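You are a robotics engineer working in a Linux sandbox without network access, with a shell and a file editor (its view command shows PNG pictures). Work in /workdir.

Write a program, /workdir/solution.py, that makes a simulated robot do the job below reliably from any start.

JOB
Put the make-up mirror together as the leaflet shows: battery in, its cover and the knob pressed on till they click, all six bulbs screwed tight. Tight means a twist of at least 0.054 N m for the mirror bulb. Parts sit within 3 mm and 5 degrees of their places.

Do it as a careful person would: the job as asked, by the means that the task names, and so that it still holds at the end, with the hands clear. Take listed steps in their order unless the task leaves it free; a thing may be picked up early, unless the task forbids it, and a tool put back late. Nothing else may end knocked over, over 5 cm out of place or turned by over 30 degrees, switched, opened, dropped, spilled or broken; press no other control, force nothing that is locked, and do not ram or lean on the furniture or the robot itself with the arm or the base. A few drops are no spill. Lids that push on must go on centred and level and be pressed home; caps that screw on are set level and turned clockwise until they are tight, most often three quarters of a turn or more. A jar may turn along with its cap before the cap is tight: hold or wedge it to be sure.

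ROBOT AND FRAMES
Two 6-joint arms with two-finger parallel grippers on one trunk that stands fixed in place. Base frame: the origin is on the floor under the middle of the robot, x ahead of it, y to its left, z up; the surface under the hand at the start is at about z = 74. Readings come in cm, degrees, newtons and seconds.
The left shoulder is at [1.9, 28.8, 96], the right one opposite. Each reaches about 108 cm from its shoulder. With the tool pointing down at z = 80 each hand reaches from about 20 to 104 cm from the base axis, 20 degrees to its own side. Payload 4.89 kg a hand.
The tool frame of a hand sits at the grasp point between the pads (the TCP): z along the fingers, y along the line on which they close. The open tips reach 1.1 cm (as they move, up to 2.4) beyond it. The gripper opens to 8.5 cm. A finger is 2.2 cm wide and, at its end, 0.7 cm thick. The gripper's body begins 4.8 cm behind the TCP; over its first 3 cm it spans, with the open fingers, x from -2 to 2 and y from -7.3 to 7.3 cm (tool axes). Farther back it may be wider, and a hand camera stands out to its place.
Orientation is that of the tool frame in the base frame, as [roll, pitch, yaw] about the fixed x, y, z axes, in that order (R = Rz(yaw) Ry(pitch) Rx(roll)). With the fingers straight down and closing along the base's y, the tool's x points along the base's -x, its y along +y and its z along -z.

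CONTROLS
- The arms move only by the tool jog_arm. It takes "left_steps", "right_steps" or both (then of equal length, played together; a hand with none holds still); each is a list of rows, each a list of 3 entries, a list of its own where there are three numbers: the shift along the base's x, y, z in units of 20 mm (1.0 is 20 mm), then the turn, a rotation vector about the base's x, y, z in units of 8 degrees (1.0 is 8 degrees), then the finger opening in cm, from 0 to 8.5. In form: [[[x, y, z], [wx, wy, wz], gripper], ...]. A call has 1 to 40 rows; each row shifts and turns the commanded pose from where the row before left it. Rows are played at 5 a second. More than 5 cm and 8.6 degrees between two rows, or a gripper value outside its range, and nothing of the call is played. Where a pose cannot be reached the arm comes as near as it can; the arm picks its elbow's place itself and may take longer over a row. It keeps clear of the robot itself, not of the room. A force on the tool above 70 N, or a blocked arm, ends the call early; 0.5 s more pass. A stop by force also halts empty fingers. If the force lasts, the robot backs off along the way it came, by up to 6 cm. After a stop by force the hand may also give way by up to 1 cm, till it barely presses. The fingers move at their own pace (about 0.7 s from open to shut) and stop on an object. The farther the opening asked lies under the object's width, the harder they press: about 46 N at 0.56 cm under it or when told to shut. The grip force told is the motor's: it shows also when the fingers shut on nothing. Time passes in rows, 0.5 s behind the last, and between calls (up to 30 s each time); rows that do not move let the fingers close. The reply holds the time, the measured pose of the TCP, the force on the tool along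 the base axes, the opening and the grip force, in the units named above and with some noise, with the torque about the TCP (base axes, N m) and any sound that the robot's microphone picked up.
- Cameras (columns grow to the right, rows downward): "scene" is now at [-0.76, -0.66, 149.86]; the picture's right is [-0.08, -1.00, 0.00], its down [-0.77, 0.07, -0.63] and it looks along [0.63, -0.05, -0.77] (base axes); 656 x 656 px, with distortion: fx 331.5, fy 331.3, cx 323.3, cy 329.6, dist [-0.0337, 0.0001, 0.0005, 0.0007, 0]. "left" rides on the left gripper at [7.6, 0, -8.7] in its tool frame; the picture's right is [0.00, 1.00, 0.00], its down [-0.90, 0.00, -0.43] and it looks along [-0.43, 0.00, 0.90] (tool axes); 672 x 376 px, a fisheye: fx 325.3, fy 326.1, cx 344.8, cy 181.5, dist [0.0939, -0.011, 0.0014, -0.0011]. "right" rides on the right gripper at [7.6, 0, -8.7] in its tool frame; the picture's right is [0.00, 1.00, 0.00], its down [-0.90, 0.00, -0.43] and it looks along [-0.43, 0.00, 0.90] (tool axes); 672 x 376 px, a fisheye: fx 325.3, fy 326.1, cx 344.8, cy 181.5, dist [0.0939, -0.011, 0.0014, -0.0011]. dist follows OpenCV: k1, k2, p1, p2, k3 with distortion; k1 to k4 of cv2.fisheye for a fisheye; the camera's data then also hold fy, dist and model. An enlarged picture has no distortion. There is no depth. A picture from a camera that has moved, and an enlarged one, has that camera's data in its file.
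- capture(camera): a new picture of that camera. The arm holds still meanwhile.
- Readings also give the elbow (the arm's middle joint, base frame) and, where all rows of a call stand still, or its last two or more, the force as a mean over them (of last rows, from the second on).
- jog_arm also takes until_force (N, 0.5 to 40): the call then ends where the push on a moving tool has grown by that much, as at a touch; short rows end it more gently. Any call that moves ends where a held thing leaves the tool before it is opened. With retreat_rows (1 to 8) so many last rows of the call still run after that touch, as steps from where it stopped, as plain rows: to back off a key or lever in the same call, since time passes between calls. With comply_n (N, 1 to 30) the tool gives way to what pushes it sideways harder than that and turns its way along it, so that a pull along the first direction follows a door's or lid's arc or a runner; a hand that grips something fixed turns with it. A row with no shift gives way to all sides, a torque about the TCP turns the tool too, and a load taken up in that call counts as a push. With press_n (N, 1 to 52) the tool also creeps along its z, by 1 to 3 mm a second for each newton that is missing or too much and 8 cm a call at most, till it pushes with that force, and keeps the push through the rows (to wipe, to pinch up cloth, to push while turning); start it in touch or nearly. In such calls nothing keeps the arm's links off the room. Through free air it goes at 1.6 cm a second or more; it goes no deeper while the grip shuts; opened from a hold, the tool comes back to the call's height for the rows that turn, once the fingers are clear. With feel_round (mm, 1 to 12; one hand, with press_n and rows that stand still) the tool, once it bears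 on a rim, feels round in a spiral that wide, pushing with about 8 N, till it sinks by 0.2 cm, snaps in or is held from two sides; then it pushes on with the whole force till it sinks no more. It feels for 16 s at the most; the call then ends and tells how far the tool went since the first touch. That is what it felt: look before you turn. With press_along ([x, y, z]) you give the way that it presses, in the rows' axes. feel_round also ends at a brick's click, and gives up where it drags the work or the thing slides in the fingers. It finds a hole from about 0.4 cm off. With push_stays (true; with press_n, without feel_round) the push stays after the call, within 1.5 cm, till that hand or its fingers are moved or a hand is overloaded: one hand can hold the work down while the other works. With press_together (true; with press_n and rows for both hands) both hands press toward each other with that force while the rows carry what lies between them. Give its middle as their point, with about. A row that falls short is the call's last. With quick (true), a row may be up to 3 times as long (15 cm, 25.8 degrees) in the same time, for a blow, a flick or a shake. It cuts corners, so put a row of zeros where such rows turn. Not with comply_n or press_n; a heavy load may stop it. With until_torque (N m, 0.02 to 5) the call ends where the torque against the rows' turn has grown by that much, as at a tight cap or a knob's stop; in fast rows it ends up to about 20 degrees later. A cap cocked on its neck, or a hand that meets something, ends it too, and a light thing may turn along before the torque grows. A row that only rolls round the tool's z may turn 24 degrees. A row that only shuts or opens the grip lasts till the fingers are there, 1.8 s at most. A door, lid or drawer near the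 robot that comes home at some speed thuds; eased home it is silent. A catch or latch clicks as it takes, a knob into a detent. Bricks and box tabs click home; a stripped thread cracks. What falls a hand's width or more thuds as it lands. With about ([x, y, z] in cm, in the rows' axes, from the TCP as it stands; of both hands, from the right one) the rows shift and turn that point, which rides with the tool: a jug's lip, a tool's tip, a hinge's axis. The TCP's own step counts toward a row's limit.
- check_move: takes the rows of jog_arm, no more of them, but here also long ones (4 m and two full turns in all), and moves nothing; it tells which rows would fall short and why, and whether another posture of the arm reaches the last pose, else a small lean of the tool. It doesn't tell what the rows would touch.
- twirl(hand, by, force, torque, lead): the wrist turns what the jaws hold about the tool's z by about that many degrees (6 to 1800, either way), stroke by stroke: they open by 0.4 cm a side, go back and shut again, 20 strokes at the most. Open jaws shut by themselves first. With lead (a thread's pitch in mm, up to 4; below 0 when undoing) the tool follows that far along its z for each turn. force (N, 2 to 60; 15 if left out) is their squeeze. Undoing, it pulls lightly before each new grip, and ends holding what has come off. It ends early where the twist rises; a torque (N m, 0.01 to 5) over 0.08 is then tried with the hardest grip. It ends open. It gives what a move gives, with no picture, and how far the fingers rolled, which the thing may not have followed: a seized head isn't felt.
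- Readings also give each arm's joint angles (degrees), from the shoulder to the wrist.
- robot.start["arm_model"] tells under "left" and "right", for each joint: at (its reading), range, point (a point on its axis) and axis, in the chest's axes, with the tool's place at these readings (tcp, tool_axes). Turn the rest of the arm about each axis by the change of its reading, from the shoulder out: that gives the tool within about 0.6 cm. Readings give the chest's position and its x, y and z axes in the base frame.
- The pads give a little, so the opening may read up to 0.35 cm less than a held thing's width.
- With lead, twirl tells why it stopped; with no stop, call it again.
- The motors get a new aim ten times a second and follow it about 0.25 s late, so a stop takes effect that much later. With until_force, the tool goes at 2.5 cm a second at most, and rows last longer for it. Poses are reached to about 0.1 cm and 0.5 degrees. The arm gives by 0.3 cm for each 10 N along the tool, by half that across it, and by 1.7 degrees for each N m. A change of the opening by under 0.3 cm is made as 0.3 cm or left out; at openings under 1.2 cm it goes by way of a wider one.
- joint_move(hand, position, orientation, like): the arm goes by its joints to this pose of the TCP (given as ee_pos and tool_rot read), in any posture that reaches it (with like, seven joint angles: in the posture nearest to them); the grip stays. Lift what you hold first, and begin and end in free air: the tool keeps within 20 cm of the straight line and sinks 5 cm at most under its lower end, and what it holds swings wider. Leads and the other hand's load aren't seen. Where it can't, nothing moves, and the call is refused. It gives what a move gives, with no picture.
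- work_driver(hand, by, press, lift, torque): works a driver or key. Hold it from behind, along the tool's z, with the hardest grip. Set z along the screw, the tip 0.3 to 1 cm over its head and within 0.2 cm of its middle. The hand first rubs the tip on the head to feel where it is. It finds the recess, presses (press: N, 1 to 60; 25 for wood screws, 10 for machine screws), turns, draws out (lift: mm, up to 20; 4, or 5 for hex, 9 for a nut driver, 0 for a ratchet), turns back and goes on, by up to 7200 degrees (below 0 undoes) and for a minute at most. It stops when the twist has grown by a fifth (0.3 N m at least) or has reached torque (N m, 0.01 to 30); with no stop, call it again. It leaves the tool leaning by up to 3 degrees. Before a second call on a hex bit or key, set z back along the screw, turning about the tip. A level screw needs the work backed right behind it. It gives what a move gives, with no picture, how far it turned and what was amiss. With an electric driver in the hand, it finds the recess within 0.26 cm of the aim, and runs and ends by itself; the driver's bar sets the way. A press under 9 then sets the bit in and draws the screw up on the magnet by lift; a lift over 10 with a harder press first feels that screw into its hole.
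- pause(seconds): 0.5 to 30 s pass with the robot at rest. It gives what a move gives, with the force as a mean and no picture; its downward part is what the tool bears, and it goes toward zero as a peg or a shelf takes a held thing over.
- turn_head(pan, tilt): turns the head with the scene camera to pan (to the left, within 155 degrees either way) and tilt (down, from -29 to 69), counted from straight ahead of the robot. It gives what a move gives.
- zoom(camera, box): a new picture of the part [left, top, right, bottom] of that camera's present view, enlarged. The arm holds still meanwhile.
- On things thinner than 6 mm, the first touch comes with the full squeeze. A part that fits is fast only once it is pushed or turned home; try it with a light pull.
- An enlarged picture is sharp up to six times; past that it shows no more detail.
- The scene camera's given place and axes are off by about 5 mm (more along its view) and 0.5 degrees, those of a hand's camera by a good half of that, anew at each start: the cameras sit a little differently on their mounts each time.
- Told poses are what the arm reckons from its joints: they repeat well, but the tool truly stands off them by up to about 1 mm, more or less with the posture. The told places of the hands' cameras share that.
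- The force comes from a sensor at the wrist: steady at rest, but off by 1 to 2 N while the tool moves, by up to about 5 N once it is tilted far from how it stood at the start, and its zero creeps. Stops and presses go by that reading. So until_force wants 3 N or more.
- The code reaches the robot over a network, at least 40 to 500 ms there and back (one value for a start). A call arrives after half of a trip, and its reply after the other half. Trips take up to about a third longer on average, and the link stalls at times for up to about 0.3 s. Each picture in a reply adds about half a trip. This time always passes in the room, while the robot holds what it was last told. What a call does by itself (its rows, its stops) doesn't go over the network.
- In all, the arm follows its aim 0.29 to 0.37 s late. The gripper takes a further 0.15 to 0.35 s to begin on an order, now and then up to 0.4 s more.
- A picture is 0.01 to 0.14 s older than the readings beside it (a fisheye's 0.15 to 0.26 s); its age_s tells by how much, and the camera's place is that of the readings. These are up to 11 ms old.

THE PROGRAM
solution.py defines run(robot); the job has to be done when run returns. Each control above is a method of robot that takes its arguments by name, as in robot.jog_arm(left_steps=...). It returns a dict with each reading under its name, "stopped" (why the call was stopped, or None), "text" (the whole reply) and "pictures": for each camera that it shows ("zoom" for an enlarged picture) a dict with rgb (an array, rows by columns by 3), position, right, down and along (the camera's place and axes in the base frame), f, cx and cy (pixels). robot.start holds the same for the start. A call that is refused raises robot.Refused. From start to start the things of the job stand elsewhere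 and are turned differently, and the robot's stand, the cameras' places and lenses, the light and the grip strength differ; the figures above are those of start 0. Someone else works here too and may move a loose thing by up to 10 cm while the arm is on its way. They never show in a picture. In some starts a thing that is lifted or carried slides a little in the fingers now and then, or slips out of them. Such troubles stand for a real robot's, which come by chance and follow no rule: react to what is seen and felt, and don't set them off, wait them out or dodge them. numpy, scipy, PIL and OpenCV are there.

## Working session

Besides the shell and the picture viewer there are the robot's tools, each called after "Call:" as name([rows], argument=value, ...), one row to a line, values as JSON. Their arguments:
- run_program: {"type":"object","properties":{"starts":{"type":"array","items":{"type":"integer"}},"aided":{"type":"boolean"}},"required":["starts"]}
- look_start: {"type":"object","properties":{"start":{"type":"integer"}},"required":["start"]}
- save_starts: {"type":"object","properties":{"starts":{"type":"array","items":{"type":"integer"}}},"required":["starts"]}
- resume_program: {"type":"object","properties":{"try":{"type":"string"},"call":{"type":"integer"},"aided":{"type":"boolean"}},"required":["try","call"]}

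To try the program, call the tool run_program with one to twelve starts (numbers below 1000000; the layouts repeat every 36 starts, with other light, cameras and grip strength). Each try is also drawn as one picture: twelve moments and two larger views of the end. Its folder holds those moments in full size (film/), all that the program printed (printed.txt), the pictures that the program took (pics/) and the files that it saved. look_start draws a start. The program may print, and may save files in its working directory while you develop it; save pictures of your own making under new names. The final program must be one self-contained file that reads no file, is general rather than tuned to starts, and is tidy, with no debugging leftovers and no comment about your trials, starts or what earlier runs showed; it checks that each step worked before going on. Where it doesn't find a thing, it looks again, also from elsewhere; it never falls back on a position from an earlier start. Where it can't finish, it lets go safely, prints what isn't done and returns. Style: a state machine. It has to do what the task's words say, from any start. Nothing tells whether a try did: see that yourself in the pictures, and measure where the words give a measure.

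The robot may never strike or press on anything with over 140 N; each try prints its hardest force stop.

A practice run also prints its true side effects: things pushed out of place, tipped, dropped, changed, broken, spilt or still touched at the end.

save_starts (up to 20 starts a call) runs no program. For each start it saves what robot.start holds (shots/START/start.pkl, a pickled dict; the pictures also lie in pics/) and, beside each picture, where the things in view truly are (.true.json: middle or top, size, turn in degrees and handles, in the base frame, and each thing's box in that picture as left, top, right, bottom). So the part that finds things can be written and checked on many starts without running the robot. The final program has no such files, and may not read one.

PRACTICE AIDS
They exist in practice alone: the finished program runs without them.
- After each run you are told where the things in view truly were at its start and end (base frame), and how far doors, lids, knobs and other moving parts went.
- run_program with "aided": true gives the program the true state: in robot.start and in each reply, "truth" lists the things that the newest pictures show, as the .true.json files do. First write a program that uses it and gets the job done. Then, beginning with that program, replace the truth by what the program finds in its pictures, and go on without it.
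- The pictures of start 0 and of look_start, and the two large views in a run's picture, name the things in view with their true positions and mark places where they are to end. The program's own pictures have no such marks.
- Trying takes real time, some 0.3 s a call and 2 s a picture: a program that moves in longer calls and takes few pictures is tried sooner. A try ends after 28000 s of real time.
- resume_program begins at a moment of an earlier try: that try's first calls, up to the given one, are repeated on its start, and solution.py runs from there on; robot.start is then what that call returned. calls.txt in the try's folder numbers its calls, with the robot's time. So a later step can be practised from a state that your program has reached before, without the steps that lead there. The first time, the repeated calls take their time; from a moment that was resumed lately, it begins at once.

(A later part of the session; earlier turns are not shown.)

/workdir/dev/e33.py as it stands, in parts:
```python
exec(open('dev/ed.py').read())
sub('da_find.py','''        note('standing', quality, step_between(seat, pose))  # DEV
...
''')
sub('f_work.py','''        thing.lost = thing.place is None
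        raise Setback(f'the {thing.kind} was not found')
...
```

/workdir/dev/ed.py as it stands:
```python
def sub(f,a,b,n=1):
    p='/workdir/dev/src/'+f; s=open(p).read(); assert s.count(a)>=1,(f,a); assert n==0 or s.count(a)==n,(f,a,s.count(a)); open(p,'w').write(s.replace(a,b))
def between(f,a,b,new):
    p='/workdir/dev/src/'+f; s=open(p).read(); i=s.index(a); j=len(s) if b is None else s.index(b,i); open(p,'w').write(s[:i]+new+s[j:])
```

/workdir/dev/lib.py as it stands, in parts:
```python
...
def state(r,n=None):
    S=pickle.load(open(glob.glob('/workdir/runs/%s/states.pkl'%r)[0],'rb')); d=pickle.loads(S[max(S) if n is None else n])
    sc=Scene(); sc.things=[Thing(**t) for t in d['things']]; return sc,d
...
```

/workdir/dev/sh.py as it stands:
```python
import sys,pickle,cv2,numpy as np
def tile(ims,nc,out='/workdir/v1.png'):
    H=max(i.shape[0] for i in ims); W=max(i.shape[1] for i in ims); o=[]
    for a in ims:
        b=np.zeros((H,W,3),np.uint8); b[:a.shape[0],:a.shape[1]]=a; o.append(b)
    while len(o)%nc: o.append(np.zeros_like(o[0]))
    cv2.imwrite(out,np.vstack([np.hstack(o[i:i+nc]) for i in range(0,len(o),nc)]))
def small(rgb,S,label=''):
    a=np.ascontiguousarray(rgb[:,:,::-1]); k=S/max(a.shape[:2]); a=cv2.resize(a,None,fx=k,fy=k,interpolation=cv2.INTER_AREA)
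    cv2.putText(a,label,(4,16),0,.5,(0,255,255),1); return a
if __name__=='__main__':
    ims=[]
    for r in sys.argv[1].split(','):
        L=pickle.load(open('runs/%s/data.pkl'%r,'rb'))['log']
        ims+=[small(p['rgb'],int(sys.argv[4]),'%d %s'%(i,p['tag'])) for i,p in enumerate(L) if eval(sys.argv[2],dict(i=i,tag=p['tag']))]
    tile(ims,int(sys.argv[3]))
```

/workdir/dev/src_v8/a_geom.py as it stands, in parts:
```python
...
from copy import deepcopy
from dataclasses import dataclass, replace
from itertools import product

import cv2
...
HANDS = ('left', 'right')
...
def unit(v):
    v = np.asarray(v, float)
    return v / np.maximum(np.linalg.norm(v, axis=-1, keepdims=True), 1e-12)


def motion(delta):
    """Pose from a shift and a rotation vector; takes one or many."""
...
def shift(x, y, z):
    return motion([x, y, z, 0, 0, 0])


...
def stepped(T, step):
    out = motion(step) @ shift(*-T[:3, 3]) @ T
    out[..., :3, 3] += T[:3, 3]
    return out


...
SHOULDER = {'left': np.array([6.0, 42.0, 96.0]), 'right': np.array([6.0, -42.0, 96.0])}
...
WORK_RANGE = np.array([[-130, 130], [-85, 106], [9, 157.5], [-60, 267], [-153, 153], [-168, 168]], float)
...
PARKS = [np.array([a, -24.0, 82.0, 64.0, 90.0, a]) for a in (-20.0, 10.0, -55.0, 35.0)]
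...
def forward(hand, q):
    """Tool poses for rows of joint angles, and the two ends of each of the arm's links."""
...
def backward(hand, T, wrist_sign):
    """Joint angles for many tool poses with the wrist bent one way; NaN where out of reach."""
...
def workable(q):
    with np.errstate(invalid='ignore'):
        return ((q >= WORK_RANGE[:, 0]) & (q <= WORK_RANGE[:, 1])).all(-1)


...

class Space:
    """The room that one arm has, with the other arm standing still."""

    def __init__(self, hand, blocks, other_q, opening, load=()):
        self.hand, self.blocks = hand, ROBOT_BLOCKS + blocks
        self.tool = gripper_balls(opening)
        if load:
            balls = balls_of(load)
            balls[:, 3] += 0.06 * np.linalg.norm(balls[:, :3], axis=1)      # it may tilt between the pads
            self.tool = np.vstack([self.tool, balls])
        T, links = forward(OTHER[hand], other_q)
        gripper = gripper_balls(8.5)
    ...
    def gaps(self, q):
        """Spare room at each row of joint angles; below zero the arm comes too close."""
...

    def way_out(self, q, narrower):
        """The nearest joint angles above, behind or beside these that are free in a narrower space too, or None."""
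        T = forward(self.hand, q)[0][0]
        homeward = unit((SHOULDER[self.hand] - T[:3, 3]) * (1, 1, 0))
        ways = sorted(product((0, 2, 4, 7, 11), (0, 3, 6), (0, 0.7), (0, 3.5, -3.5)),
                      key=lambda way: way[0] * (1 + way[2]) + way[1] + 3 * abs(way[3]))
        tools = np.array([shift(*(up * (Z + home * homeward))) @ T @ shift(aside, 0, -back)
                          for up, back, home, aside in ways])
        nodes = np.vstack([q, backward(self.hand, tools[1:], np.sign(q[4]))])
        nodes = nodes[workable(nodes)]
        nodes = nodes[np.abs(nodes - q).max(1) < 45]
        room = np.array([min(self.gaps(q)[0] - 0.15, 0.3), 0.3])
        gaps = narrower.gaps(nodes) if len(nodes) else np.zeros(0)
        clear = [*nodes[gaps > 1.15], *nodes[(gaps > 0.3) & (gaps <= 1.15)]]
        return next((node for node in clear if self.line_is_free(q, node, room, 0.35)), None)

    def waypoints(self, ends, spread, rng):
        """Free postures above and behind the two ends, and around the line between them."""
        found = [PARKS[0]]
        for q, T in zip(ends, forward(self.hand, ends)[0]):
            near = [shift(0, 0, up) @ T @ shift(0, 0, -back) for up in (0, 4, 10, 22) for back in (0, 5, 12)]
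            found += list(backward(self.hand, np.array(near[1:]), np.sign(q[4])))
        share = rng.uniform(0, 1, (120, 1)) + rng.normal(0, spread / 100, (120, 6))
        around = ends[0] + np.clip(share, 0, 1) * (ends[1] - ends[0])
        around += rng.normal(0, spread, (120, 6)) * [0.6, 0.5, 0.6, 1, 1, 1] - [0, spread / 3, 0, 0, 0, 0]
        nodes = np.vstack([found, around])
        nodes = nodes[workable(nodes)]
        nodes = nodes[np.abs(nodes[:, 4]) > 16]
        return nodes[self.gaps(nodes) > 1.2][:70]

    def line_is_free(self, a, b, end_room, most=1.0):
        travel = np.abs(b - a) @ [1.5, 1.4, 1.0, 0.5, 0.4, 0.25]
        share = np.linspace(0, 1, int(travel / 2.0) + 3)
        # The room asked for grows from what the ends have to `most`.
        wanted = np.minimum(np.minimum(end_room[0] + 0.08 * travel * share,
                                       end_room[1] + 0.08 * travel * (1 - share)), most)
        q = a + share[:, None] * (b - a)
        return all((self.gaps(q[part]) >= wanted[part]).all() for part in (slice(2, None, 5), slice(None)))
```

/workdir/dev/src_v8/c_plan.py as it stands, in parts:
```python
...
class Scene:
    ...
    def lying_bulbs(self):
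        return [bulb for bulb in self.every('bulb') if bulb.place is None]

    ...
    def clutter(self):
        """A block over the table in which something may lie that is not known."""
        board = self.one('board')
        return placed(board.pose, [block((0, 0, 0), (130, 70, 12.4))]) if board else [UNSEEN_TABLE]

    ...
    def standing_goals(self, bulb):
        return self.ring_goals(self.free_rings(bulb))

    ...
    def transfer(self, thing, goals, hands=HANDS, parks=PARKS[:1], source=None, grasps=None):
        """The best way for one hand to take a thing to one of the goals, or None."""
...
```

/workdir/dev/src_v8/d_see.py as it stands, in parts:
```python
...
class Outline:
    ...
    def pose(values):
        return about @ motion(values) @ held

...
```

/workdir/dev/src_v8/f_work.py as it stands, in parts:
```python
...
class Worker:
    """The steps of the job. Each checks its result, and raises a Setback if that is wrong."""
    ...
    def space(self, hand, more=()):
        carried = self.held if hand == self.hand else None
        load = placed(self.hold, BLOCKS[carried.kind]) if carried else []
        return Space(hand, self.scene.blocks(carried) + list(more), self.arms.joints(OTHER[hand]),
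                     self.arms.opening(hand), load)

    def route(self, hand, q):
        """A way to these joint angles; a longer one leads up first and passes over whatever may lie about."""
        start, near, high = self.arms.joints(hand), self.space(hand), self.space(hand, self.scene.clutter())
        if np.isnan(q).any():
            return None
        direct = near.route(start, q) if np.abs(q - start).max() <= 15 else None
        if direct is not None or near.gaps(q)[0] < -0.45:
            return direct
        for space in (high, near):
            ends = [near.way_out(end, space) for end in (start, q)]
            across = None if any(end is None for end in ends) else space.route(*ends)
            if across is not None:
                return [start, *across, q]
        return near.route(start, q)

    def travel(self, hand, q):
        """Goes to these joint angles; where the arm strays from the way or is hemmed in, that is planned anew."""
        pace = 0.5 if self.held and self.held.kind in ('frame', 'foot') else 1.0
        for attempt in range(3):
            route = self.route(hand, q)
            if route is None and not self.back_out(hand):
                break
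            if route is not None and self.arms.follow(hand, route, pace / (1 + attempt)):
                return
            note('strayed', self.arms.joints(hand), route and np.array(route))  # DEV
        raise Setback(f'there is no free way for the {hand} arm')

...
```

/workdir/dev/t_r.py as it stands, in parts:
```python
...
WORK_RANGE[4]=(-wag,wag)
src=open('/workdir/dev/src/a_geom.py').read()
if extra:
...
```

```bash
cd /workdir && cut -c1-220 runs/040_start2002/notes.txt | sed -n 1,90p; cat dev/truthscene.py; cat /tmp/t7.py
```

```text
def scene_from_truth(T):
    sc=Scene(); by=lambda n:[t for t in T if t['name']==n]
    P=lambda t:shift(*t['centre'])@turn(Z,t['yaw'])
    fr=by('mirror frame')[0]
    board=P(fr)@shift(24.5,4.5,-3.9) if not by('mirror foot') else P(by('mirror foot')[0])@shift(0,0,-2.6)
    sc.things+=[Thing('board',board),Thing('foot',board@FOOT_ON_BOARD),Thing('frame',board@FRAME_IN_CRADLE)]
    lf=by('mirror leaflet')
    sc.things.append(Thing('leaflet',P(lf[0])@shift(0,0,-13.3) if lf else board@shift(-2,26.5,-.8)))
    for n,k in (('mirror battery','battery'),('battery cover','cover'),('dimmer knob','knob')):
        for t in by(n):
            p=P(t)
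            if t['tilt']>2:
                c=(inverse(board)@p)[:3,3]; d=np.abs(c[:2]-BOARD_MIDDLE)-BOARD_SIZE/2; i=np.argmax(d); o=np.zeros(3); o[i]=np.sign(c[i]-BOARD_MIDDLE[i]); o=board[:3,:3]@o
                p=stepped(p,np.r_[0,0,0,np.cross(Z,o)*t['tilt']])
            sc.things.append(Thing(k,p))
    for t in by('mirror bulb'):
        p=P(t)@turn(X,t['tilt'])@shift(0,0,.9); th=Thing('bulb',p)
        if t['tilt']<10: th.place=('ring',int(np.argmin([distance(sc.ring_pose(i),p) for i in range(6)])))
        sc.things.append(th)
    return sc
exec(open('/workdir/dev/lib.py').read())
import copy
def make(x,y,yaw,l):
    s=Scene(); b=shift(x,y,BOARD_Z)@turn(Z,yaw); foot=b@FOOT_ON_BOARD
    s.things=[Thing('board',b),Thing('foot',foot),Thing('frame',b@FRAME_IN_CRADLE),Thing('leaflet',shift(l[0],l[1],TABLE_Z)@turn(Z,l[2]))]
    s.things+=[Thing(k,foot@SEAT[k],'seat',True) for k in ('battery','cover','knob')]+[Thing('bulb',s.ring_pose(i),('ring',i)) for i in range(6)]
    return s,foot
if __name__=='__main__':
  s,foot=make(49.5,53,-90,(75.8,52.0,-91))
  for a in (-20,-24,-26,-27,-28):
    print(a)
    for v in (4,3,2,1,0,-1,-2,-3,-4):
        row=[]
        for u in range(-4,5):
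            if np.hypot(u,v)>4.3: row.append('    '); continue
            P=foot@shift(u,v,0)@turn(Z,a); t=copy.deepcopy(s); t.update(t.one('foot'),P); st=P@SEAT['frame']
            room=s.has_room('foot',shift(0,0,.8)@P,.2,s.one('foot'))
            ok=room and all(t.screwing(st,i) for i in range(6))
            tag='x' if not room else '.' if not ok else '6'+('m' if t.can_move(t.one('frame'),t.seat_goals('frame')) else '-')+('S' if all(t.screwing(st@w,i) for w in FRAME_SWAYS for i in range(6)) else '-')
            row.append(tag.ljust(4))
        print('  %2d'%v,''.join(row),flush=True)cut: runs/040_start2002/notes.txt: No such file or directory
```

```bash
cd /workdir && ls runs/040_start2002 runs/041_start2002 runs/043_start2002; head -c 1500 runs/040_start2002/printed.txt; echo; cut -c1-200 runs/041_start2002/notes.txt | sed -n 1,70p;  cut -c1-200 runs/043_start2002/notes.txt | sed -n 1,40p
```

```text
runs/040_start2002:
calls.txt
film
film.png
pics
printed.txt
solution.py

runs/041_start2002:
calls.txt
film
film.png
log.pkl
notes.txt
pics
printed.txt
solution.py
states.pkl

runs/043_start2002:
calls.txt
film
film.png
printed.txt
solution.py
stand_bulbs: there is no free way for the left arm
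stand_bulbs: there is no free way for the left arm
stand_bulbs: there is no free way for the left arm
stand_bulbs: there is no free way for the left arm
stand_bulbs: there is no free way for the left arm
stand_bulbs: there is no free way for the left arm
stand_bulbs: there is no free way for the left arm
stand_bulbs: there is no free way for the left arm
stand_bulbs: there is no free way for the left arm
stand_bulbs: there is no free way for the left arm
stand_bulbs: there is no free way for the left arm
stand_bulbs: there is no free way for the left arm
stand_bulbs: there is no free way for the left arm
stand_bulbs: there is no free way for the left arm
stand_bulbs: there is no free way for the left arm
stand_bulbs: there is no free way for the left arm
stand_bulbs: there is no free way for the left arm
stand_bulbs: there is no free way for the left arm
stand_bulbs: there is no free way for the left arm
stand_bulbs: there is no free way for the left arm
stand_bulbs: there is no free way for the left arm
stand_bulbs: there is no free way for the left arm
stand_bulbs: there is no free way for the left arm
stand_bulbs: there is no free way for the left arm
stand_bulbs: there is no free way for the left arm
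stand_bulbs: there is no free way for the left arm
stand_bulbs: there is no free way for the left arm
stand_bulbs: there is no free way for the left arm
stand_bulbs: there is no free way for the left arm
stand_bulbs: there is
7 c4 TEXT taken
11 c6 TEXT taken
11 c6 board 0.69 [49.40 57.67 74.80]@-90
21 c8 TEXT taken
26 c10 TEXT taken
31 c12 TEXT taken
31 c12 calibrate right 0.85 [-0.10 -0.08 -0.56 0.15 -0.23 0.04] |foo err [-0.20 0.15 -0.00] tilt 0/0
43 c15 TEXT taken
48 c17 TEXT taken
53 c19 TEXT taken
53 c19 calibrate left 0.88 [0.06 0.23 -0.05 -0.04 0.02 -0.06] |foo err [-0.04 0.03 -0.00] tilt 0/0
57 c21 TEXT taken
57 c21 survey [8.00 -3.00] #0
57 c22 TEXT 4.74 times; it has an f, cx and cy of its own
57 c22 recognise cover 0.75 [60.56 31.60 76.05]@92 |cov err [-0.14 0.00 0.05] tilt 0/0 #1
57 c23 TEXT 6.15 times; it has an f, cx and cy of its own
57 c23 recognise battery 0.81 [38.17 39.08 75.80]@89 |bat err [-0.13 -0.02 0.00] tilt 0/0 #2
57 c24 TEXT 5.34 times; it has an f, cx and cy of its own
57 c24 recognise bulb 0.76 [47.09 31.34 76.43]@-101 |bul err [-0.06 -0.12 -0.09] tilt 90/88 #3
57 c25 TEXT 4.97 times; it has an f, cx and cy of its own
57 c25 recognise bulb 0.77 [53.90 31.05 76.51]@33 |bul err [-0.07 -0.02 0.02] tilt 90/90 #4
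57 c26 TEXT 5.83 times; it has an f, cx and cy of its own
57 c26 recognise bulb 0.77 [39.19 63.01 76.68]@20 |bul err [-0.10 -0.08 0.10] tilt 90/84 #5
57 c27 TEXT 4.32 times; it has an f, cx and cy of its own
57 c27 recognise bulb 0.68 [44.45 20.59 75.63]@-94 |bul err [-0.09 -0.17 -0.08] tilt 90/89 #6
57 c28 TEXT 6.03 times; it has an f, cx and cy of its own
57 c28 recognise knob 0.81 [31.33 52.39 75.65]@0 |kno err [-0.17 -0.01 0.05] tilt 0/0 #7
67 c30 TEXT taken
67 c30 survey [33.00 2.00] #8
67 c31 TEXT 5.64 times; it has an f, cx and cy of its own
67 c31 recognise bulb 0.62 [55.58 11.00 75.78]@65 |bul err [-0.11 0.07 0.13] tilt 90/93 #9
67 c32 TEXT 4.29 times; it has an f, cx and cy of its own
67 c32 recognise bulb 0.68 [64.39 49.80 75.76]@-1 |bul err [-0.10 0.07 0.03] tilt 90/88 #10
67 c32 things |foo err [-0.04 0.03 -0.00] tilt 0/0 |fra err [-0.06 0.01 -0.00] tilt 0/0 |lea err [-0.02 0.35 0.00] tilt 0/0 |cov err [-0.14 0.00 0.05] tilt 0/0 |bat err [-0.13 -0.02 0.00] tilt 0/0 |bu
67 c32 take battery left 0.22 0.00 1.00 -20.00 seat
82 c36 TEXT 2.98 times; it has an f, cx and cy of its own
82 c36 again battery 0.88 [0.14 -0.03 0.00 0.00 0.00 -0.17] |bat err [0.01 -0.05 0.00] tilt 0/0 #11
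89 c39 gripped battery 3.20 39.20 [0.40 -1.10 0.30]
95 c42 TEXT 1.48 times; it has an f, cx and cy of its own
95 c42 held battery 0.81 0.83 [-0.02 0.00 -0.01 -0.00 0.05 0.01] [0.09 0.01 -0.08 0.00 -1.12 -0.01] |bat err [0.01 -0.12 0.03] tilt 0/0 |bat err [0.02 -0.01 0.10] tilt 0/1 #12
95 c42 base foot 0.85 [0.06 -0.04 0.00 0.00 0.00 -0.00] |foo err [0.01 -0.01 -0.00] tilt 0/0 #13
100 c46 above [1.10 -0.60 -1.20] |bat err [0.02 -0.03 0.00] tilt 0/0
100 c47 TEXT stopped in row 14 (left hand): the force on the tool changed by as much as was asked; the commanded pose now lies on the row's line, as far along as the tool got
104 c47 lowered 0.00 [0.50 -0.40 0.70] [] |bat err [0.06 -0.10 0.00] tilt 0/0
108 c49 let go [0.50 -0.10 -0.60] [] [-0.02 0.03 5.92] |bat err [0.06 -0.11 0.00] tilt 0/0
108 c50 TEXT 2.65 times; it has an f, cx and cy of its own
108 c50 placed battery 0.91 [-0.03 0.17 0.21] [-0.03 0.17 0.21 -0.15 -0.08 -0.38] |bat err [0.03 0.06 0.21] tilt 0/0 #14
108 c50 take cover left 0.28 0.00 1.00 -20.00 seat
117 c53 TEXT 2.90 times; it has an f, cx and cy of its own
117 c53 again cover 0.80 [0.06 0.04 0.00 0.00 -0.00 0.06] |cov err [-0.08 0.04 0.05] tilt 0/0 #15
124 c56 gripped cover 4.64 39.10 [0.70 -0.50 0.10]
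130 c59 TEXT 1.48 times; it has an f, cx and cy of its own
130 c59 held cover 0.74 0.75 [0.03 0.07 -0.01 0.01 -0.13 0.08] [0.03 0.07 -0.03 0.01 -0.27 0.05] |cov err [-0.01 0.03 0.05] tilt 0/0 |cov err [-0.01 0.02 0.06] tilt 0/0 #16
130 c59 base foot 0.80 [-0.14 0.06 0.00 0.00 0.00 0.03] |foo err [-0.08 0.05 -0.00] tilt 0/0 #17
136 c63 above [0.30 0.40 -0.40] |cov err [-0.08 -0.02 -0.03] tilt 0/0
136 c64 TEXT stopped in row 14 (left hand): the force on the tool changed by as much as was asked; the commanded pose now lies on the row's line, as far along as the tool got
139 c64 lowered 0.16 [0.40 0.30 0.10] [] |cov err [-0.01 -0.03 0.01] tilt 0/0
144 c66 let go [-0.70 -0.80 -0.70] [] [0.07 -0.08 5.56] |cov err [-0.01 0.08 -0.15] tilt 0/0
144 c67 TEXT 2.58 times; it has an f, cx and cy of its own
144 c67 placed cover 0.81 [-0.01 -0.00 0.14] [-0.01 -0.00 0.14 0.16 -0.01 0.18] |cov err [-0.03 0.08 -0.01] tilt 0/0 #18
149 c71 TEXT stopped in row 12 (left hand): the force on the tool changed by as much as was asked; the commanded pose now lies on the row's line, as far along as the tool got
153 c71 touch [-0.02 -0.04 0.09 0.20 -0.10 -0.22] [0.60 0.80 1.00] []
155 c72 press 14 [0.06 0.01 0.04 0.00 0.20 -0.22] [-2.20 -1.60 15.60] []
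156 c73 press 23 [0.02 -0.03 -0.06 0.10 0.20 -0.32] [-3.80 -2.80 23.50] ['heard: snap']
159 c75 take knob left 0.59 0.40 1.00 -20.00 seat
164 c78 TEXT 2.96 times; it has an f, cx and cy of its own
164 c78 again knob 0.79 [0.16 0.13 0.00 -0.00 0.00 -0.00] |kno err [-0.01 0.12 0.05] tilt 0/0 #19
171 c81 gripped knob 2.57 38.90 [-0.10 0.30 0.70]
176 c84 TEXT 1.48 times; it has an f, cx and cy of its own
176 c84 held knob 0.77 0.77 [0.02 0.06 0.00 0.01 -0.01 0.02] [0.06 0.06 -0.08 0.01 -0.38 0.01] |kno err [0.05 0.03 0.03] tilt 0/0 |kno err [0.03 0.01 0.13] tilt 0/0 #20cut: runs/043_start2002/notes.txt: No such file or directory
```

```bash
cd /workdir && tail -25 runs/040_start2002/calls.txt | cut -c1-200; sed -n 70,125p runs/041_start2002/notes.txt | cut -c1-200 | grep -v TEXT
```

```text
95 190.9 s jog_arm
96 192.8 s jog_arm
97 194.8 s jog_arm
98 196.7 s jog_arm
99 198.1 s jog_arm
100 199.2 s jog_arm
101 205.8 s jog_arm
102 207.8 s jog_arm
103 213.8 s jog_arm
104 215.3 s jog_arm
105 215.4 s zoom
106 217.3 s jog_arm
107 220.1 s jog_arm
108 222.2 s jog_arm
109 224.3 s jog_arm
110 231.2 s jog_arm
111 231.3 s zoom
112 233.0 s jog_arm
113 236.3 s jog_arm
114 238.5 s jog_arm
115 240.8 s jog_arm
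116 240.9 s zoom
117 248.7 s jog_arm
118 277.9 s jog_arm
119 279.7 s jog_arm
176 c84 held knob 0.77 0.77 [0.02 0.06 0.00 0.01 -0.01 0.02] [0.06 0.06 -0.08 0.01 -0.38 0.01] |kno err [0.05 0.03 0.03] tilt 0/0 |kno err [0.03 0.01 0.13] tilt 0/0 #20
176 c84 base foot 0.88 [0.07 0.00 0.00 0.00 0.00 -0.06] |foo err [-0.04 0.09 -0.00] tilt 0/0 #21
182 c88 above [-0.20 -0.20 -0.10] |kno err [0.02 0.10 0.01] tilt 0/0
186 c89 lowered 0.01 [-0.30 -0.20 0.60] [] |kno err [-0.01 0.09 -0.04] tilt 0/0
190 c91 let go [-0.30 0.30 0.00] [] [0.87 0.94 5.55] |kno err [-0.02 0.09 -0.05] tilt 0/0
190 c92 placed knob 0.81 [0.02 -0.02 0.03] [0.02 -0.02 0.03 0.41 -0.07 0.17] |kno err [-0.00 0.07 -0.02] tilt 0/0 #22
199 c96 touch [0.02 0.05 0.01 -0.22 0.05 -0.17] [-0.10 0.30 1.50] []
201 c97 press 14 [0.09 0.09 -0.02 0.22 -0.05 -0.17] [1.30 0.40 10.90] []
203 c98 press 23 [0.09 0.08 -0.04 0.42 0.04 -0.17] [-3.00 -1.80 23.80] []
205 c99 press 32 [0.09 0.09 -0.12 0.42 0.04 -0.17] [-4.00 -1.90 31.90] ['heard: snap']
208 c101 take bulb right 0.48 0.05 1.00 -20.00 ('ring', 2)
224 c106 again bulb 0.67 [0.06 -0.03 -0.03 0.71 -6.00 1.28] |bul err [-0.06 0.02 0.02] tilt 90/88 #23
233 c111 gripped bulb 3.35 17.60 [0.40 -0.30 0.20]
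242 c114 held bulb 0.52 0.53 [-0.17 0.05 -0.01 -0.64 -0.05 0.13] [-0.18 0.05 0.01 -0.65 0.33 0.11] |bul err [-0.08 -0.01 0.01] tilt 2/0 |bul err [-0.09 0.00 0.00] tilt 2/0 #24
242 c114 base board 0.80 [-0.18 0.01 0.00 0.00 0.00 0.16] #25
244 c115 above [0.10 -0.30 0.10] |bul err [-0.14 0.01 0.11] tilt 2/0
247 c116 lowered 0.09 [0.40 0.30 0.90] [] |bul err [-0.15 0.03 0.07] tilt 2/0
251 c118 let go [0.20 0.00 -0.70] [] [0.07 3.22 3.65] |bul err [-0.16 0.02 -0.02] tilt 0/0
251 c119 placed bulb 0.59 [0.04 0.01 0.09] [0.04 0.01 0.09 0.74 0.95 0.09] |bul err [-0.13 0.04 0.07] tilt 0/1 #26
251 c119 take bulb left 0.82 0.40 1.00 -20.00 ('ring', 2)
266 c123 again bulb 0.78 [0.91 0.49 -0.05 -2.31 -0.93 -0.36] |bul err [0.04 -0.13 -0.06] tilt 90/88 #27
274 c127 gripped bulb 3.31 17.90 [-0.10 -2.90 -2.20]
284 c130 held bulb 0.48 0.48 [0.10 0.06 0.04 -0.29 0.67 0.45] [0.10 0.06 0.04 -0.02 0.50 0.74] |bul err [0.02 -0.07 0.00] tilt 2/0 |bul err [0.02 -0.07 0.00] tilt 2/0 #28
284 c130 base board 0.80 [0.23 -0.11 0.00 0.00 0.00 -0.20] #29
287 c132 above [-0.70 -1.90 -1.70] |bul err [-0.01 -0.06 -0.01] tilt 1/0
290 c133 lowered 0.00 [-0.60 -1.00 1.70] [] |bul err [-0.01 -0.06 -0.02] tilt 1/0
294 c135 let go [-0.80 -2.10 -2.50] [] [0.10 3.29 3.96] |bul err [-0.01 -0.06 -0.02] tilt 0/0
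294 c136 placed bulb 0.63 [0.02 -0.02 -0.02] [0.02 -0.02 -0.02 0.19 0.12 0.06] |bul err [0.01 -0.08 -0.04] tilt 0/0 #30
294 c136 take bulb left 2.15 1.00 1.00 -20.00 ('ring', 1)
304 c139 again bulb 0.74 [0.85 0.28 -0.17 1.29 -0.13 -0.97] |bul err [0.06 0.01 -0.06] tilt 90/85 #31
310 c142 SETBACK stand_bulbs the bulb lies differently: the fingers met something
316 c145 survey [-5.35 -9.46] #32
316 c146 recognise bulb 0.73 [40.07 63.39 76.43]@20 |bul err [0.06 0.11 -0.08] tilt 90/89 #33
316 c146 take bulb left 6.72 6.60 1.00 -20.00 None
327 c150 again bulb 0.62 [-0.10 -0.68 -0.00 0.04 -0.60 2.18] |bul err [-0.05 0.13 -0.08] tilt 90/89 #34
335 c153 gripped bulb 5.54 18.20 [-0.30 -0.30 0.30]
339 c156 held bulb 0.56 0.57 [0.04 0.09 -0.05 0.46 0.15 0.92] [0.06 0.09 -0.08 0.54 1.05 0.95] |bul err [-0.01 0.04 0.00] tilt 90/90 |bul err [-0.01 0.02 0.03] tilt 90/90 #35
345 c160 above [0.40 -0.20 0.00] |bul err [0.05 -0.01 -0.02] tilt 89/89
348 c161 lowered -0.04 [-0.20 -0.70 0.90] [] |bul err [0.01 0.08 -0.04] tilt 89/89
```

```bash
cd /workdir && cat > /tmp/t12.py <<'EOF'
exec(open('/workdir/dev/lib.py').read())
sc0,d=state('041_start2002',119); print(d['q'],d['jaws'])
class A:
    def __init__(s): s.q={h:PARKS[0] for h in HANDS}; s.o={'left':0.,'right':4.5}
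    def joints(s,h): return s.q[h]
    def opening(s,h): return s.o[h]
rng=np.random.default_rng(1)
for it in range(25):
    sc=deepcopy(sc0)
    for t in sc.things:
        if t.kind=='bulb' and t.place is None: t.pose=stepped(t.pose,np.r_[rng.normal(0,.15,2),rng.normal(0,.08),0,0,rng.normal(0,3)])
        if t.kind=='leaflet': t.pose=stepped(t.pose,np.r_[rng.normal(0,.3,2),0,0,0,rng.normal(0,1)])
    w=Worker.__new__(Worker); w.scene=sc; w.arms=A(); w.held=None; w.hand='left'
    plans=[(sc.transfer(t,sc.standing_goals(t)),t) for t in sc.lying_bulbs()]
    plan,t=min((o for o in plans if o[0]),key=lambda o:o[0].cost)
    q=backward(plan.hand,t.pose@plan.grasp.look,plan.sign)[0]
    t0=time.time(); r=w.route(plan.hand,q)
    print(plan.hand,round(plan.cost,2),t.pose[:3,3],q,w.space(plan.hand).gaps(q),None if r is None else len(r),round(time.time()-t0,1),flush=True)
EOF
python /tmp/t12.py
```

```text
{'left': array([-19.9, -24.1,  82.1,  64.2,  90.2, -19.9]), 'right': array([  36.8,   57.4,   55.4,   96.1,   53.1, -118.2])} {'left': 0.0, 'right': 4.5}
right 0.61 [53.99 31.1  76.54] [ 31.41  59.41  63.21 121.01  39.37  87.93] [2.76] 4 0.1
right 0.68 [54.22 30.88 76.48] [ 31.14  61.91  55.46 108.18  39.97  78.07] [2.81] 4 0.1
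right 0.93 [53.82 31.18 76.43] [ 29.56  62.37  60.56 113.49  31.84  78.92] [2.29] 4 0.1
left 0.69 [53.85 30.83 76.5 ] [ 16.37  42.52  86.06  86.55 121.38 -30.02] [2.09] 4 0.1
left 0.46 [53.95 30.95 76.58] [ 15.98  42.71  85.48  85.9  120.99 -29.52] [2.16] 4 0.1
right 1.58 [53.53 31.14 76.72] [ 29.54  59.76  68.6  128.21  31.36  89.82] [2.67] 4 0.1
right 1.02 [53.83 31.01 76.55] [ 29.4   61.33  63.43 118.09  31.59  82.18] [2.53] 4 0.1
right 1.07 [53.81 31.03 76.51] [ 29.4   61.16  64.14 119.49  31.54  83.19] [2.52] 4 0.1
right 1.05 [54.08 31.19 76.3 ] [ 31.23  59.54  62.9  120.57  39.38  87.59] [2.7] 4 0.1
right 1.02 [53.88 30.87 76.48] [ 29.26  60.76  65.46 121.72  31.46  84.72] [2.58] 4 0.1
right 0.71 [54.01 30.94 76.42] [ 31.1   59.2   63.29 120.27  39.39  87.13] [2.92] 4 0.1
right 1.44 [53.77 31.14 76.37] [ 29.45  60.24  68.19 128.29  31.36  89.83] [2.51] 4 0.1
right 0.71 [53.97 30.91 76.55] [ 31.1   59.15  63.06 119.61  39.4   86.64] [3.04] 4 0.1
right 0.58 [54.11 31.05 76.54] [ 31.36  60.59  59.71 115.28  39.54  83.51] [2.65] 4 0.1
right 0.71 [54.04 31.22 76.51] [ 31.28  59.86  61.39 117.87  39.44  85.62] [2.86] 4 0.1
left 0.71 [54.02 31.11 76.58] [ 16.16  42.62  85.29  85.83 121.3  -29.91] [2.38] 4 0.1
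right 1.09 [53.72 31.13 76.59] [ 29.47  60.3   67.08 125.47  31.37  87.76] [2.67] 4 0.1
right 1.74 [53.77 31.16 76.4 ] [ 29.47  60.65  66.48 124.66  31.39  87.1 ] [2.46] 4 0.1
right 0.71 [53.91 31.02 76.56] [ 31.2   59.3   62.62 119.03  39.42  86.26] [3.03] 4 0.1
right 0.71 [54.03 31.1  76.48] [ 31.19  59.27  63.12 120.43  39.38  87.47] [2.91] 4 0.1
right 0.97 [53.86 31.02 76.52] [ 29.4   61.56  62.75 116.92  31.65  81.33] [2.48] 4 0.1
right 1.06 [53.72 31.07 76.6 ] [ 29.47  61.22  63.62 118.35  31.58  82.39] [2.59] 4 0.1
right 0.72 [53.7  30.92 76.5 ] [ 31.24  59.68  61.4  116.44  39.51  83.98] [3.02] 4 0.1
right 0.7 [53.98 31.33 76.61] [ 31.39  60.5   59.37 114.75  39.54  83.37] [2.89] 4 0.1
right 0.7 [53.93 30.94 76.58] [ 31.18  60.16  59.99 114.57  39.58  82.78] [3.] 4 0.1
```

```bash
cd /workdir && cat > /tmp/t12.py <<'EOF'
exec(open('/workdir/dev/lib.py').read())
sc0,d=state('041_start2002',119)
class A:
    def __init__(s): s.q={h:PARKS[0] for h in HANDS}; s.o={'left':0.,'right':4.5}
    def joints(s,h): return s.q[h]
    def opening(s,h): return s.o[h]
rng=np.random.default_rng(1)
for it in range(40):
    sc=deepcopy(sc0)
    for t in sc.things:
        if t.kind=='bulb' and t.place is None: t.pose=stepped(t.pose,np.r_[rng.normal(0,.15,2),rng.normal(0,.08),0,0,rng.normal(0,3)])
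        if t.kind=='leaflet': t.pose=stepped(t.pose,np.r_[rng.normal(0,.3,2),0,0,0,rng.normal(0,1)])
    w=Worker.__new__(Worker); w.scene=sc; w.arms=A(); w.held=None; w.hand='left'
    for t in sc.lying_bulbs():
        plan=sc.transfer(t,sc.standing_goals(t),['left'])
        if not plan: continue
        q=backward(plan.hand,t.pose@plan.grasp.look,plan.sign)[0]
        t0=time.time(); r=w.route(plan.hand,q)
        if r is None or it<2: print(it,plan.hand,round(plan.cost,2),t.pose[:3,3],q,w.space(plan.hand).gaps(q),None if r is None else len(r),round(time.time()-t0,1),flush=True)
EOF
time python /tmp/t12.py
```

```text
0 left 0.61 [53.99 31.1  76.54] [ 15.73  42.82  85.33  85.77 120.86 -29.34] [2.11] 4 0.1
0 left 2.22 [39.28 62.9  76.67] [-25.86  18.2  150.07 187.07 124.31 -96.72] [2.67] 4 0.1
1 left 0.71 [54.22 30.88 76.48] [ 14.34  44.66  81.02  81.4  117.66 -25.46] [2.3] 4 0.1
1 left 2.32 [39.29 63.11 76.64] [ -34.74   12.42  153.29  188.69  112.04 -108.91] [2.72] 4 0.1
real	0m39.460s
user	0m37.864s
sys	0m1.739s
```

View /workdir/runs/040_start2002/film.png

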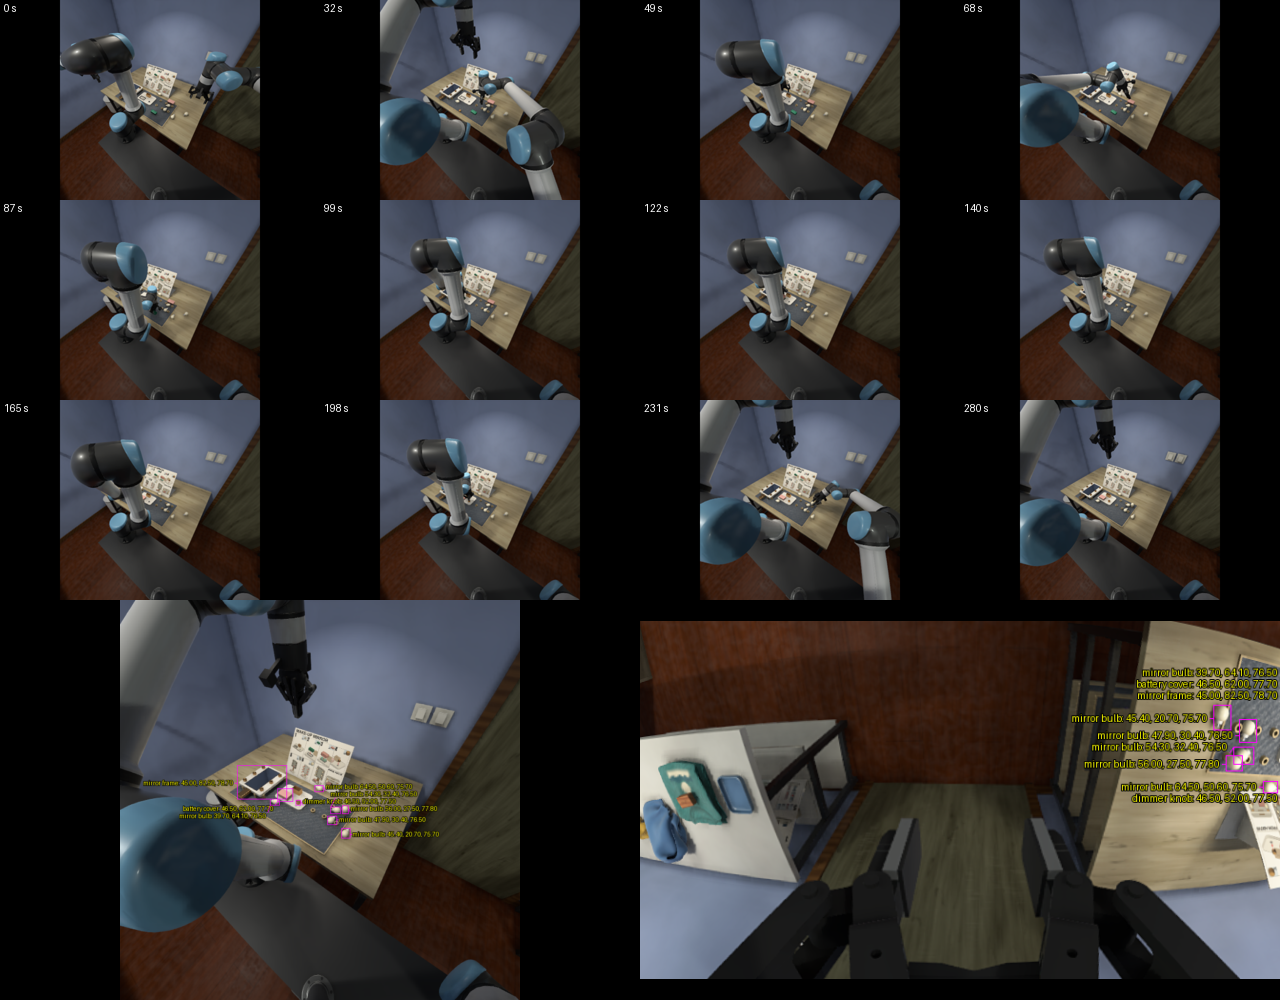

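```bash
cd /workdir && sed -i 's/^class A:/b=[t for t in sc0.every("bulb") if t.place][0]; print(b.place,b.pose[:3,3]); b.place=("ring",2); b.pose=sc0.ring_pose(2); print(b.pose[:3,3])\nclass A:/' /tmp/t12.py && time python /tmp/t12.py
```

```text
('ring', 5) [47.34 27.52 78.65]
[55.84 27.54 78.65]
0 left 1.09 [53.99 31.1  76.54] [ 11.96  32.31  97.68 104.07 113.84 -39.76] [-0.85] None 0.0
0 left 2.17 [39.28 62.9  76.67] [ -33.08   12.08  151.93  184.96  113.97 -103.72] [2.72] 4 0.1
1 left 3.98 [54.22 30.88 76.48] [  8.42  28.76 101.98 110.54 107.75 140.37] [-0.61] None 0.0
1 left 2.26 [39.29 63.11 76.64] [ -34.74   12.42  153.29  188.69  112.04 -108.91] [2.72] 4 0.1
2 left 1.43 [53.82 31.18 76.43] [ 13.45  37.87  90.52  93.66 116.49 -32.76] [-1.57] None 0.0
3 left 0.74 [53.85 30.83 76.5 ] [ 16.52  42.58  85.51  85.99 121.28 -29.88] [-1.4] None 0.0
4 left 0.69 [53.95 30.95 76.58] [ 14.23  37.35  91.94  95.55 117.8  -34.93] [-1.58] None 0.0
5 left 1.66 [53.53 31.14 76.72] [ 16.78  41.54  87.29  87.37 122.21 -31.11] [-1.73] None 0.0
6 left 1.15 [53.83 31.01 76.55] [ 15.78  42.96  84.54  84.77 120.31 -28.64] [-1.66] None 0.0
7 left 1.18 [53.81 31.03 76.51] [ 15.91  42.84  84.89  85.17 120.57 -28.97] [-1.66] None 0.0
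8 left 1.65 [54.08 31.19 76.3 ] [ 14.02  37.71  91.3   95.14 117.64 -34.66] [-1.71] None 0.0
9 left 1.13 [53.88 30.87 76.48] [ 16.28  42.79  85.11  85.59 120.96 -29.47] [-1.48] None 0.0
10 left 1.12 [54.01 30.94 76.42] [ 11.93  32.62  97.89 104.52 113.77 -39.59] [-1.18] None 0.0
11 left 1.5 [53.77 31.14 76.37] [ 16.75  42.03  86.99  87.63 122.3  -31.22] [-1.62] None 0.0
12 left 1.13 [53.97 30.91 76.55] [ 14.17  37.61  90.93  94.4  117.29 -34.07] [-1.39] None 0.0
13 left 1.36 [54.11 31.05 76.54] [ 11.29  32.97  96.82 103.06 112.91 -37.71] [-1.1] None 0.0
14 left 1.44 [54.04 31.22 76.51] [ 11.44  32.63  97.62 104.01 113.48 -38.95] [-1.01] None 0.0
15 left 1.11 [54.02 31.11 76.58] [ 14.22  37.22  92.25  96.01 118.16 -35.53] [-1.6] None 0.0
16 left 1.16 [53.72 31.13 76.59] [ 16.49  42.07  86.41  86.7  121.75 -30.5 ] [-1.57] None 0.0
17 left 1.82 [53.77 31.16 76.4 ] [ 16.35  42.35  86.2   86.67 121.6  -30.31] [-1.67] None 0.0
18 left 1.02 [53.91 31.02 76.56] [ 13.87  37.55  91.49  94.89 117.27 -34.04] [-1.62] None 0.0
19 left 1.23 [54.03 31.1  76.48] [ 11.94  32.42  97.59 104.08 113.82 -39.7 ] [-0.92] None 0.0
20 left 1.26 [53.86 31.02 76.52] [ 15.64  43.11  84.26  84.5  120.09 -28.37] [-1.68] None 0.0
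21 left 1.2 [53.72 31.07 76.6 ] [ 15.77  42.77  84.82  84.87 120.34 -28.68] [-1.67] None 0.0
22 left 1.07 [53.7  30.92 76.5 ] [ 15.45  43.29  83.88  83.91 119.45 -27.59] [-1.63] None 0.0
23 left 1.56 [53.98 31.33 76.61] [ 11.03  32.69  97.2  103.21 112.97 -37.84] [-0.87] None 0.0
24 left 1.24 [53.93 30.94 76.58] [ 13.4   38.02  90.39  93.54 116.29 -32.44] [-1.66] None 0.0
25 left 1.28 [54.04 31.01 76.46] [ 11.4   32.94  97.04 103.33 112.99 -37.89] [-1.17] None 0.0
26 left 0.89 [54.18 31.05 76.49] [ 15.14  36.8   93.02  97.42 119.41 -37.74] [-1.42] None 0.0
27 left 3.75 [54.17 31.02 76.49] [  8.47  28.55 102.43 111.07 108.09 139.38] [-0.54] None 0.0
28 left 0.74 [53.81 30.89 76.47] [ 16.45  42.57  85.58  86.03 121.24 -29.84] [-1.46] None 0.0
29 left 1.32 [54.02 31.09 76.47] [ 11.32  32.88  97.13 103.37 113.01 -37.92] [-1.11] None 0.0
30 left 1.71 [53.69 30.79 76.47] [ 16.67  42.41  85.93  86.31 121.39 -30.02] [-1.55] None 0.0
31 left 1.82 [54.04 31.31 76.48] [ 11.01  32.89  97.08 103.24 112.91 -37.71] [-0.99] None 0.0
32 left 1.22 [53.74 31.19 76.56] [ 11.21  32.56  96.89 102.49 112.63 -37.11] [-0.76] None 0.0
33 left 1.65 [53.93 31.3  76.43] [ 17.18  41.48  88.18  89.18 123.53 -32.91] [-1.63] None 0.0
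34 left 0.97 [54.14 30.87 76.49] [ 14.15  37.74  91.33  95.16 117.58 -34.55] [-1.73] None 0.0
35 left 1.12 [53.82 31.1  76.51] [ 14.33  37.18  91.92  95.41 117.87 -35.04] [-1.4] None 0.0
36 left 1.23 [53.66 31.08 76.44] [ 16.22  42.45  85.86  86.12 121.14 -29.7 ] [-1.6] None 0.0
37 left 0.84 [54.13 30.99 76.81] [ 11.94  32.31  97.73 104.21 113.93 -39.96] [-0.86] None 0.0
38 left 1.17 [53.87 31.08 76.5 ] [ 16.12  42.64  85.37  85.78 121.08 -29.63] [-1.68] None 0.0
39 left 0.74 [54.06 30.78 76.5 ] [ 15.37  36.72  93.68  98.14 119.57 -38.03] [-1.54] None 0.0
real	0m29.343s
user	0m28.389s
sys	0m1.143s
```

```bash
cd /workdir && cat dev/ed.py && cat > /tmp/e1.py <<'EOF'
exec(open('dev/ed.py').read())
sub('a_geom.py','from dataclasses import dataclass, replace\n','from dataclasses import dataclass, replace\nfrom heapq import heappop, heappush\n')
between('a_geom.py','    def way_out(self','    def waypoints(self','''    def way_out(self, q, narrower):
        """Joint angles that lead from these to a place nearby that is free in a narrower space too, or None."""
        T = forward(self.hand, q)[0][0]
        homeward = unit((SHOULDER[self.hand] - T[:3, 3]) * (1, 1, 0))
        ways = sorted(product((0, 2, 4, 7, 11), (0, 3, 6), (0, 0.7), (0, 3.5, -3.5)),
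                      key=lambda way: way[0] * (1 + way[2]) + way[1] + 3 * abs(way[3]))
        tools = np.array([shift(*(up * (Z + home * homeward))) @ T @ shift(aside, 0, -back)
                          for up, back, home, aside in ways])
        nodes = np.vstack([q, backward(self.hand, tools[1:], np.sign(q[4]))])
        nodes = nodes[workable(nodes)]
        nodes = nodes[np.abs(nodes - q).max(1) < 45]
        room = np.array([min(self.gaps(q)[0] - 0.15, 0.3), 0.3])
        gaps = narrower.gaps(nodes) if len(nodes) else np.zeros(0)
        clear = [*nodes[gaps > 1.15], *nodes[(gaps > 0.3) & (gaps <= 1.15)]]
        return next(([q, node] for node in clear if self.line_is_free(q, node, room, 0.35)), None)

    def wriggle_out(self, q):
        """Joint angles that lead out of a tight spot in small shifts and turns of the tool, or None."""
        start, least = forward(self.hand, q)[0][0], min(self.gaps(q)[0] - 0.15, 0.2)
        steps = np.vstack([np.eye(6, dtype=int), -np.eye(6, dtype=int)])
        chains, frontier = {(0,) * 6: [q]}, [(0.0, (0,) * 6)]
        while frontier and len(chains) < 3000:
            cell = heappop(frontier)[1]
            cells, chain = cell + steps, chains[cell]
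            nodes = backward(self.hand, start @ motion(cells * WRIGGLE), np.sign(q[4]))
            with np.errstate(invalid='ignore'):
                good = (np.abs(nodes - chain[-1]).max(1) < 15) & [tuple(cell) not in chains for cell in cells]
                good &= ((nodes >= np.minimum(WORK_RANGE[:, 0], q)) & (nodes <= np.maximum(WORK_RANGE[:, 1], q))).all(1)
            for cell, node, gap in zip(cells[good], nodes[good], self.gaps(nodes[good]) if good.any() else []):
                if gap > 1.3 and workable(node):
                    return [*chain, node]
                if gap > least:
                    chains[tuple(cell)] = [*chain, node]
                    heappush(frontier, (0.05 * len(chain) - gap - 0.12 * np.linalg.norm(cell[:3]), tuple(cell)))
        return None

''')
sub('a_geom.py','''

class Space:
    """The room that one arm has''','''WRIGGLE = np.array([0.6, 0.6, 0.6, 3, 3, 3])    # the tool's steps out of a tight spot


class Space:
    """The room that one arm has''')
between('f_work.py','    def route(self','    def travel(self','''    def route(self, hand, q):
        """A way to these joint angles; a longer one leads up first and passes over whatever may lie about."""
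        start, near, high = self.arms.joints(hand), self.space(hand), self.space(hand, self.scene.clutter())
        if np.isnan(q).any():
            return None
        direct = near.route(start, q) if np.abs(q - start).max() <= 15 else None
        if direct is not None or near.gaps(q)[0] < -0.45:
            return direct
        for wriggling in (False, True):
            ends = [near.wriggle_out(end) or [end] if wriggling else [end] for end in (start, q)]
            for space in (high, near):
                out, into = (near.way_out(end[-1], space) for end in ends)
                across = out and into and space.route(out[-1], into[-1])
                if across is not None:
                    return [*ends[0], *across, *reversed(ends[1])]
            if (direct := near.route(ends[0][-1], ends[1][-1])) is not None:
                return [*ends[0], *direct, *reversed(ends[1])]
        return None

''')
EOF
python /tmp/e1.py; grep -n "WRIGGLE" -B3 -A2 dev/src/a_geom.py | head -30
```

```text
def sub(f,a,b,n=1):
    p='/workdir/dev/src/'+f; s=open(p).read(); assert s.count(a)>=1,(f,a); assert n==0 or s.count(a)==n,(f,a,s.count(a)); open(p,'w').write(s.replace(a,b))
def between(f,a,b,new):
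    p='/workdir/dev/src/'+f; s=open(p).read(); i=s.index(a); j=len(s) if b is None else s.index(b,i); open(p,'w').write(s[:i]+new+s[j:])
231-
232-ROBOT_BLOCKS = [block((1.5, 0, 70), (29, 112, 19.6)), block((-9.5, 0, 115), (11, 11, 80), 5.5),
233-                block((-5, 0, 152), (22, 22, 16), 6)] + [block((6, y, 80), (24, 24, 8)) for y in (-42, 42)]
234:WRIGGLE = np.array([0.6, 0.6, 0.6, 3, 3, 3])    # the tool's steps out of a tight spot
235-
236-
--
338-        while frontier and len(chains) < 3000:
339-            cell = heappop(frontier)[1]
340-            cells, chain = cell + steps, chains[cell]
341:            nodes = backward(self.hand, start @ motion(cells * WRIGGLE), np.sign(q[4]))
342-            with np.errstate(invalid='ignore'):
343-                good = (np.abs(nodes - chain[-1]).max(1) < 15) & [tuple(cell) not in chains for cell in cells]
```

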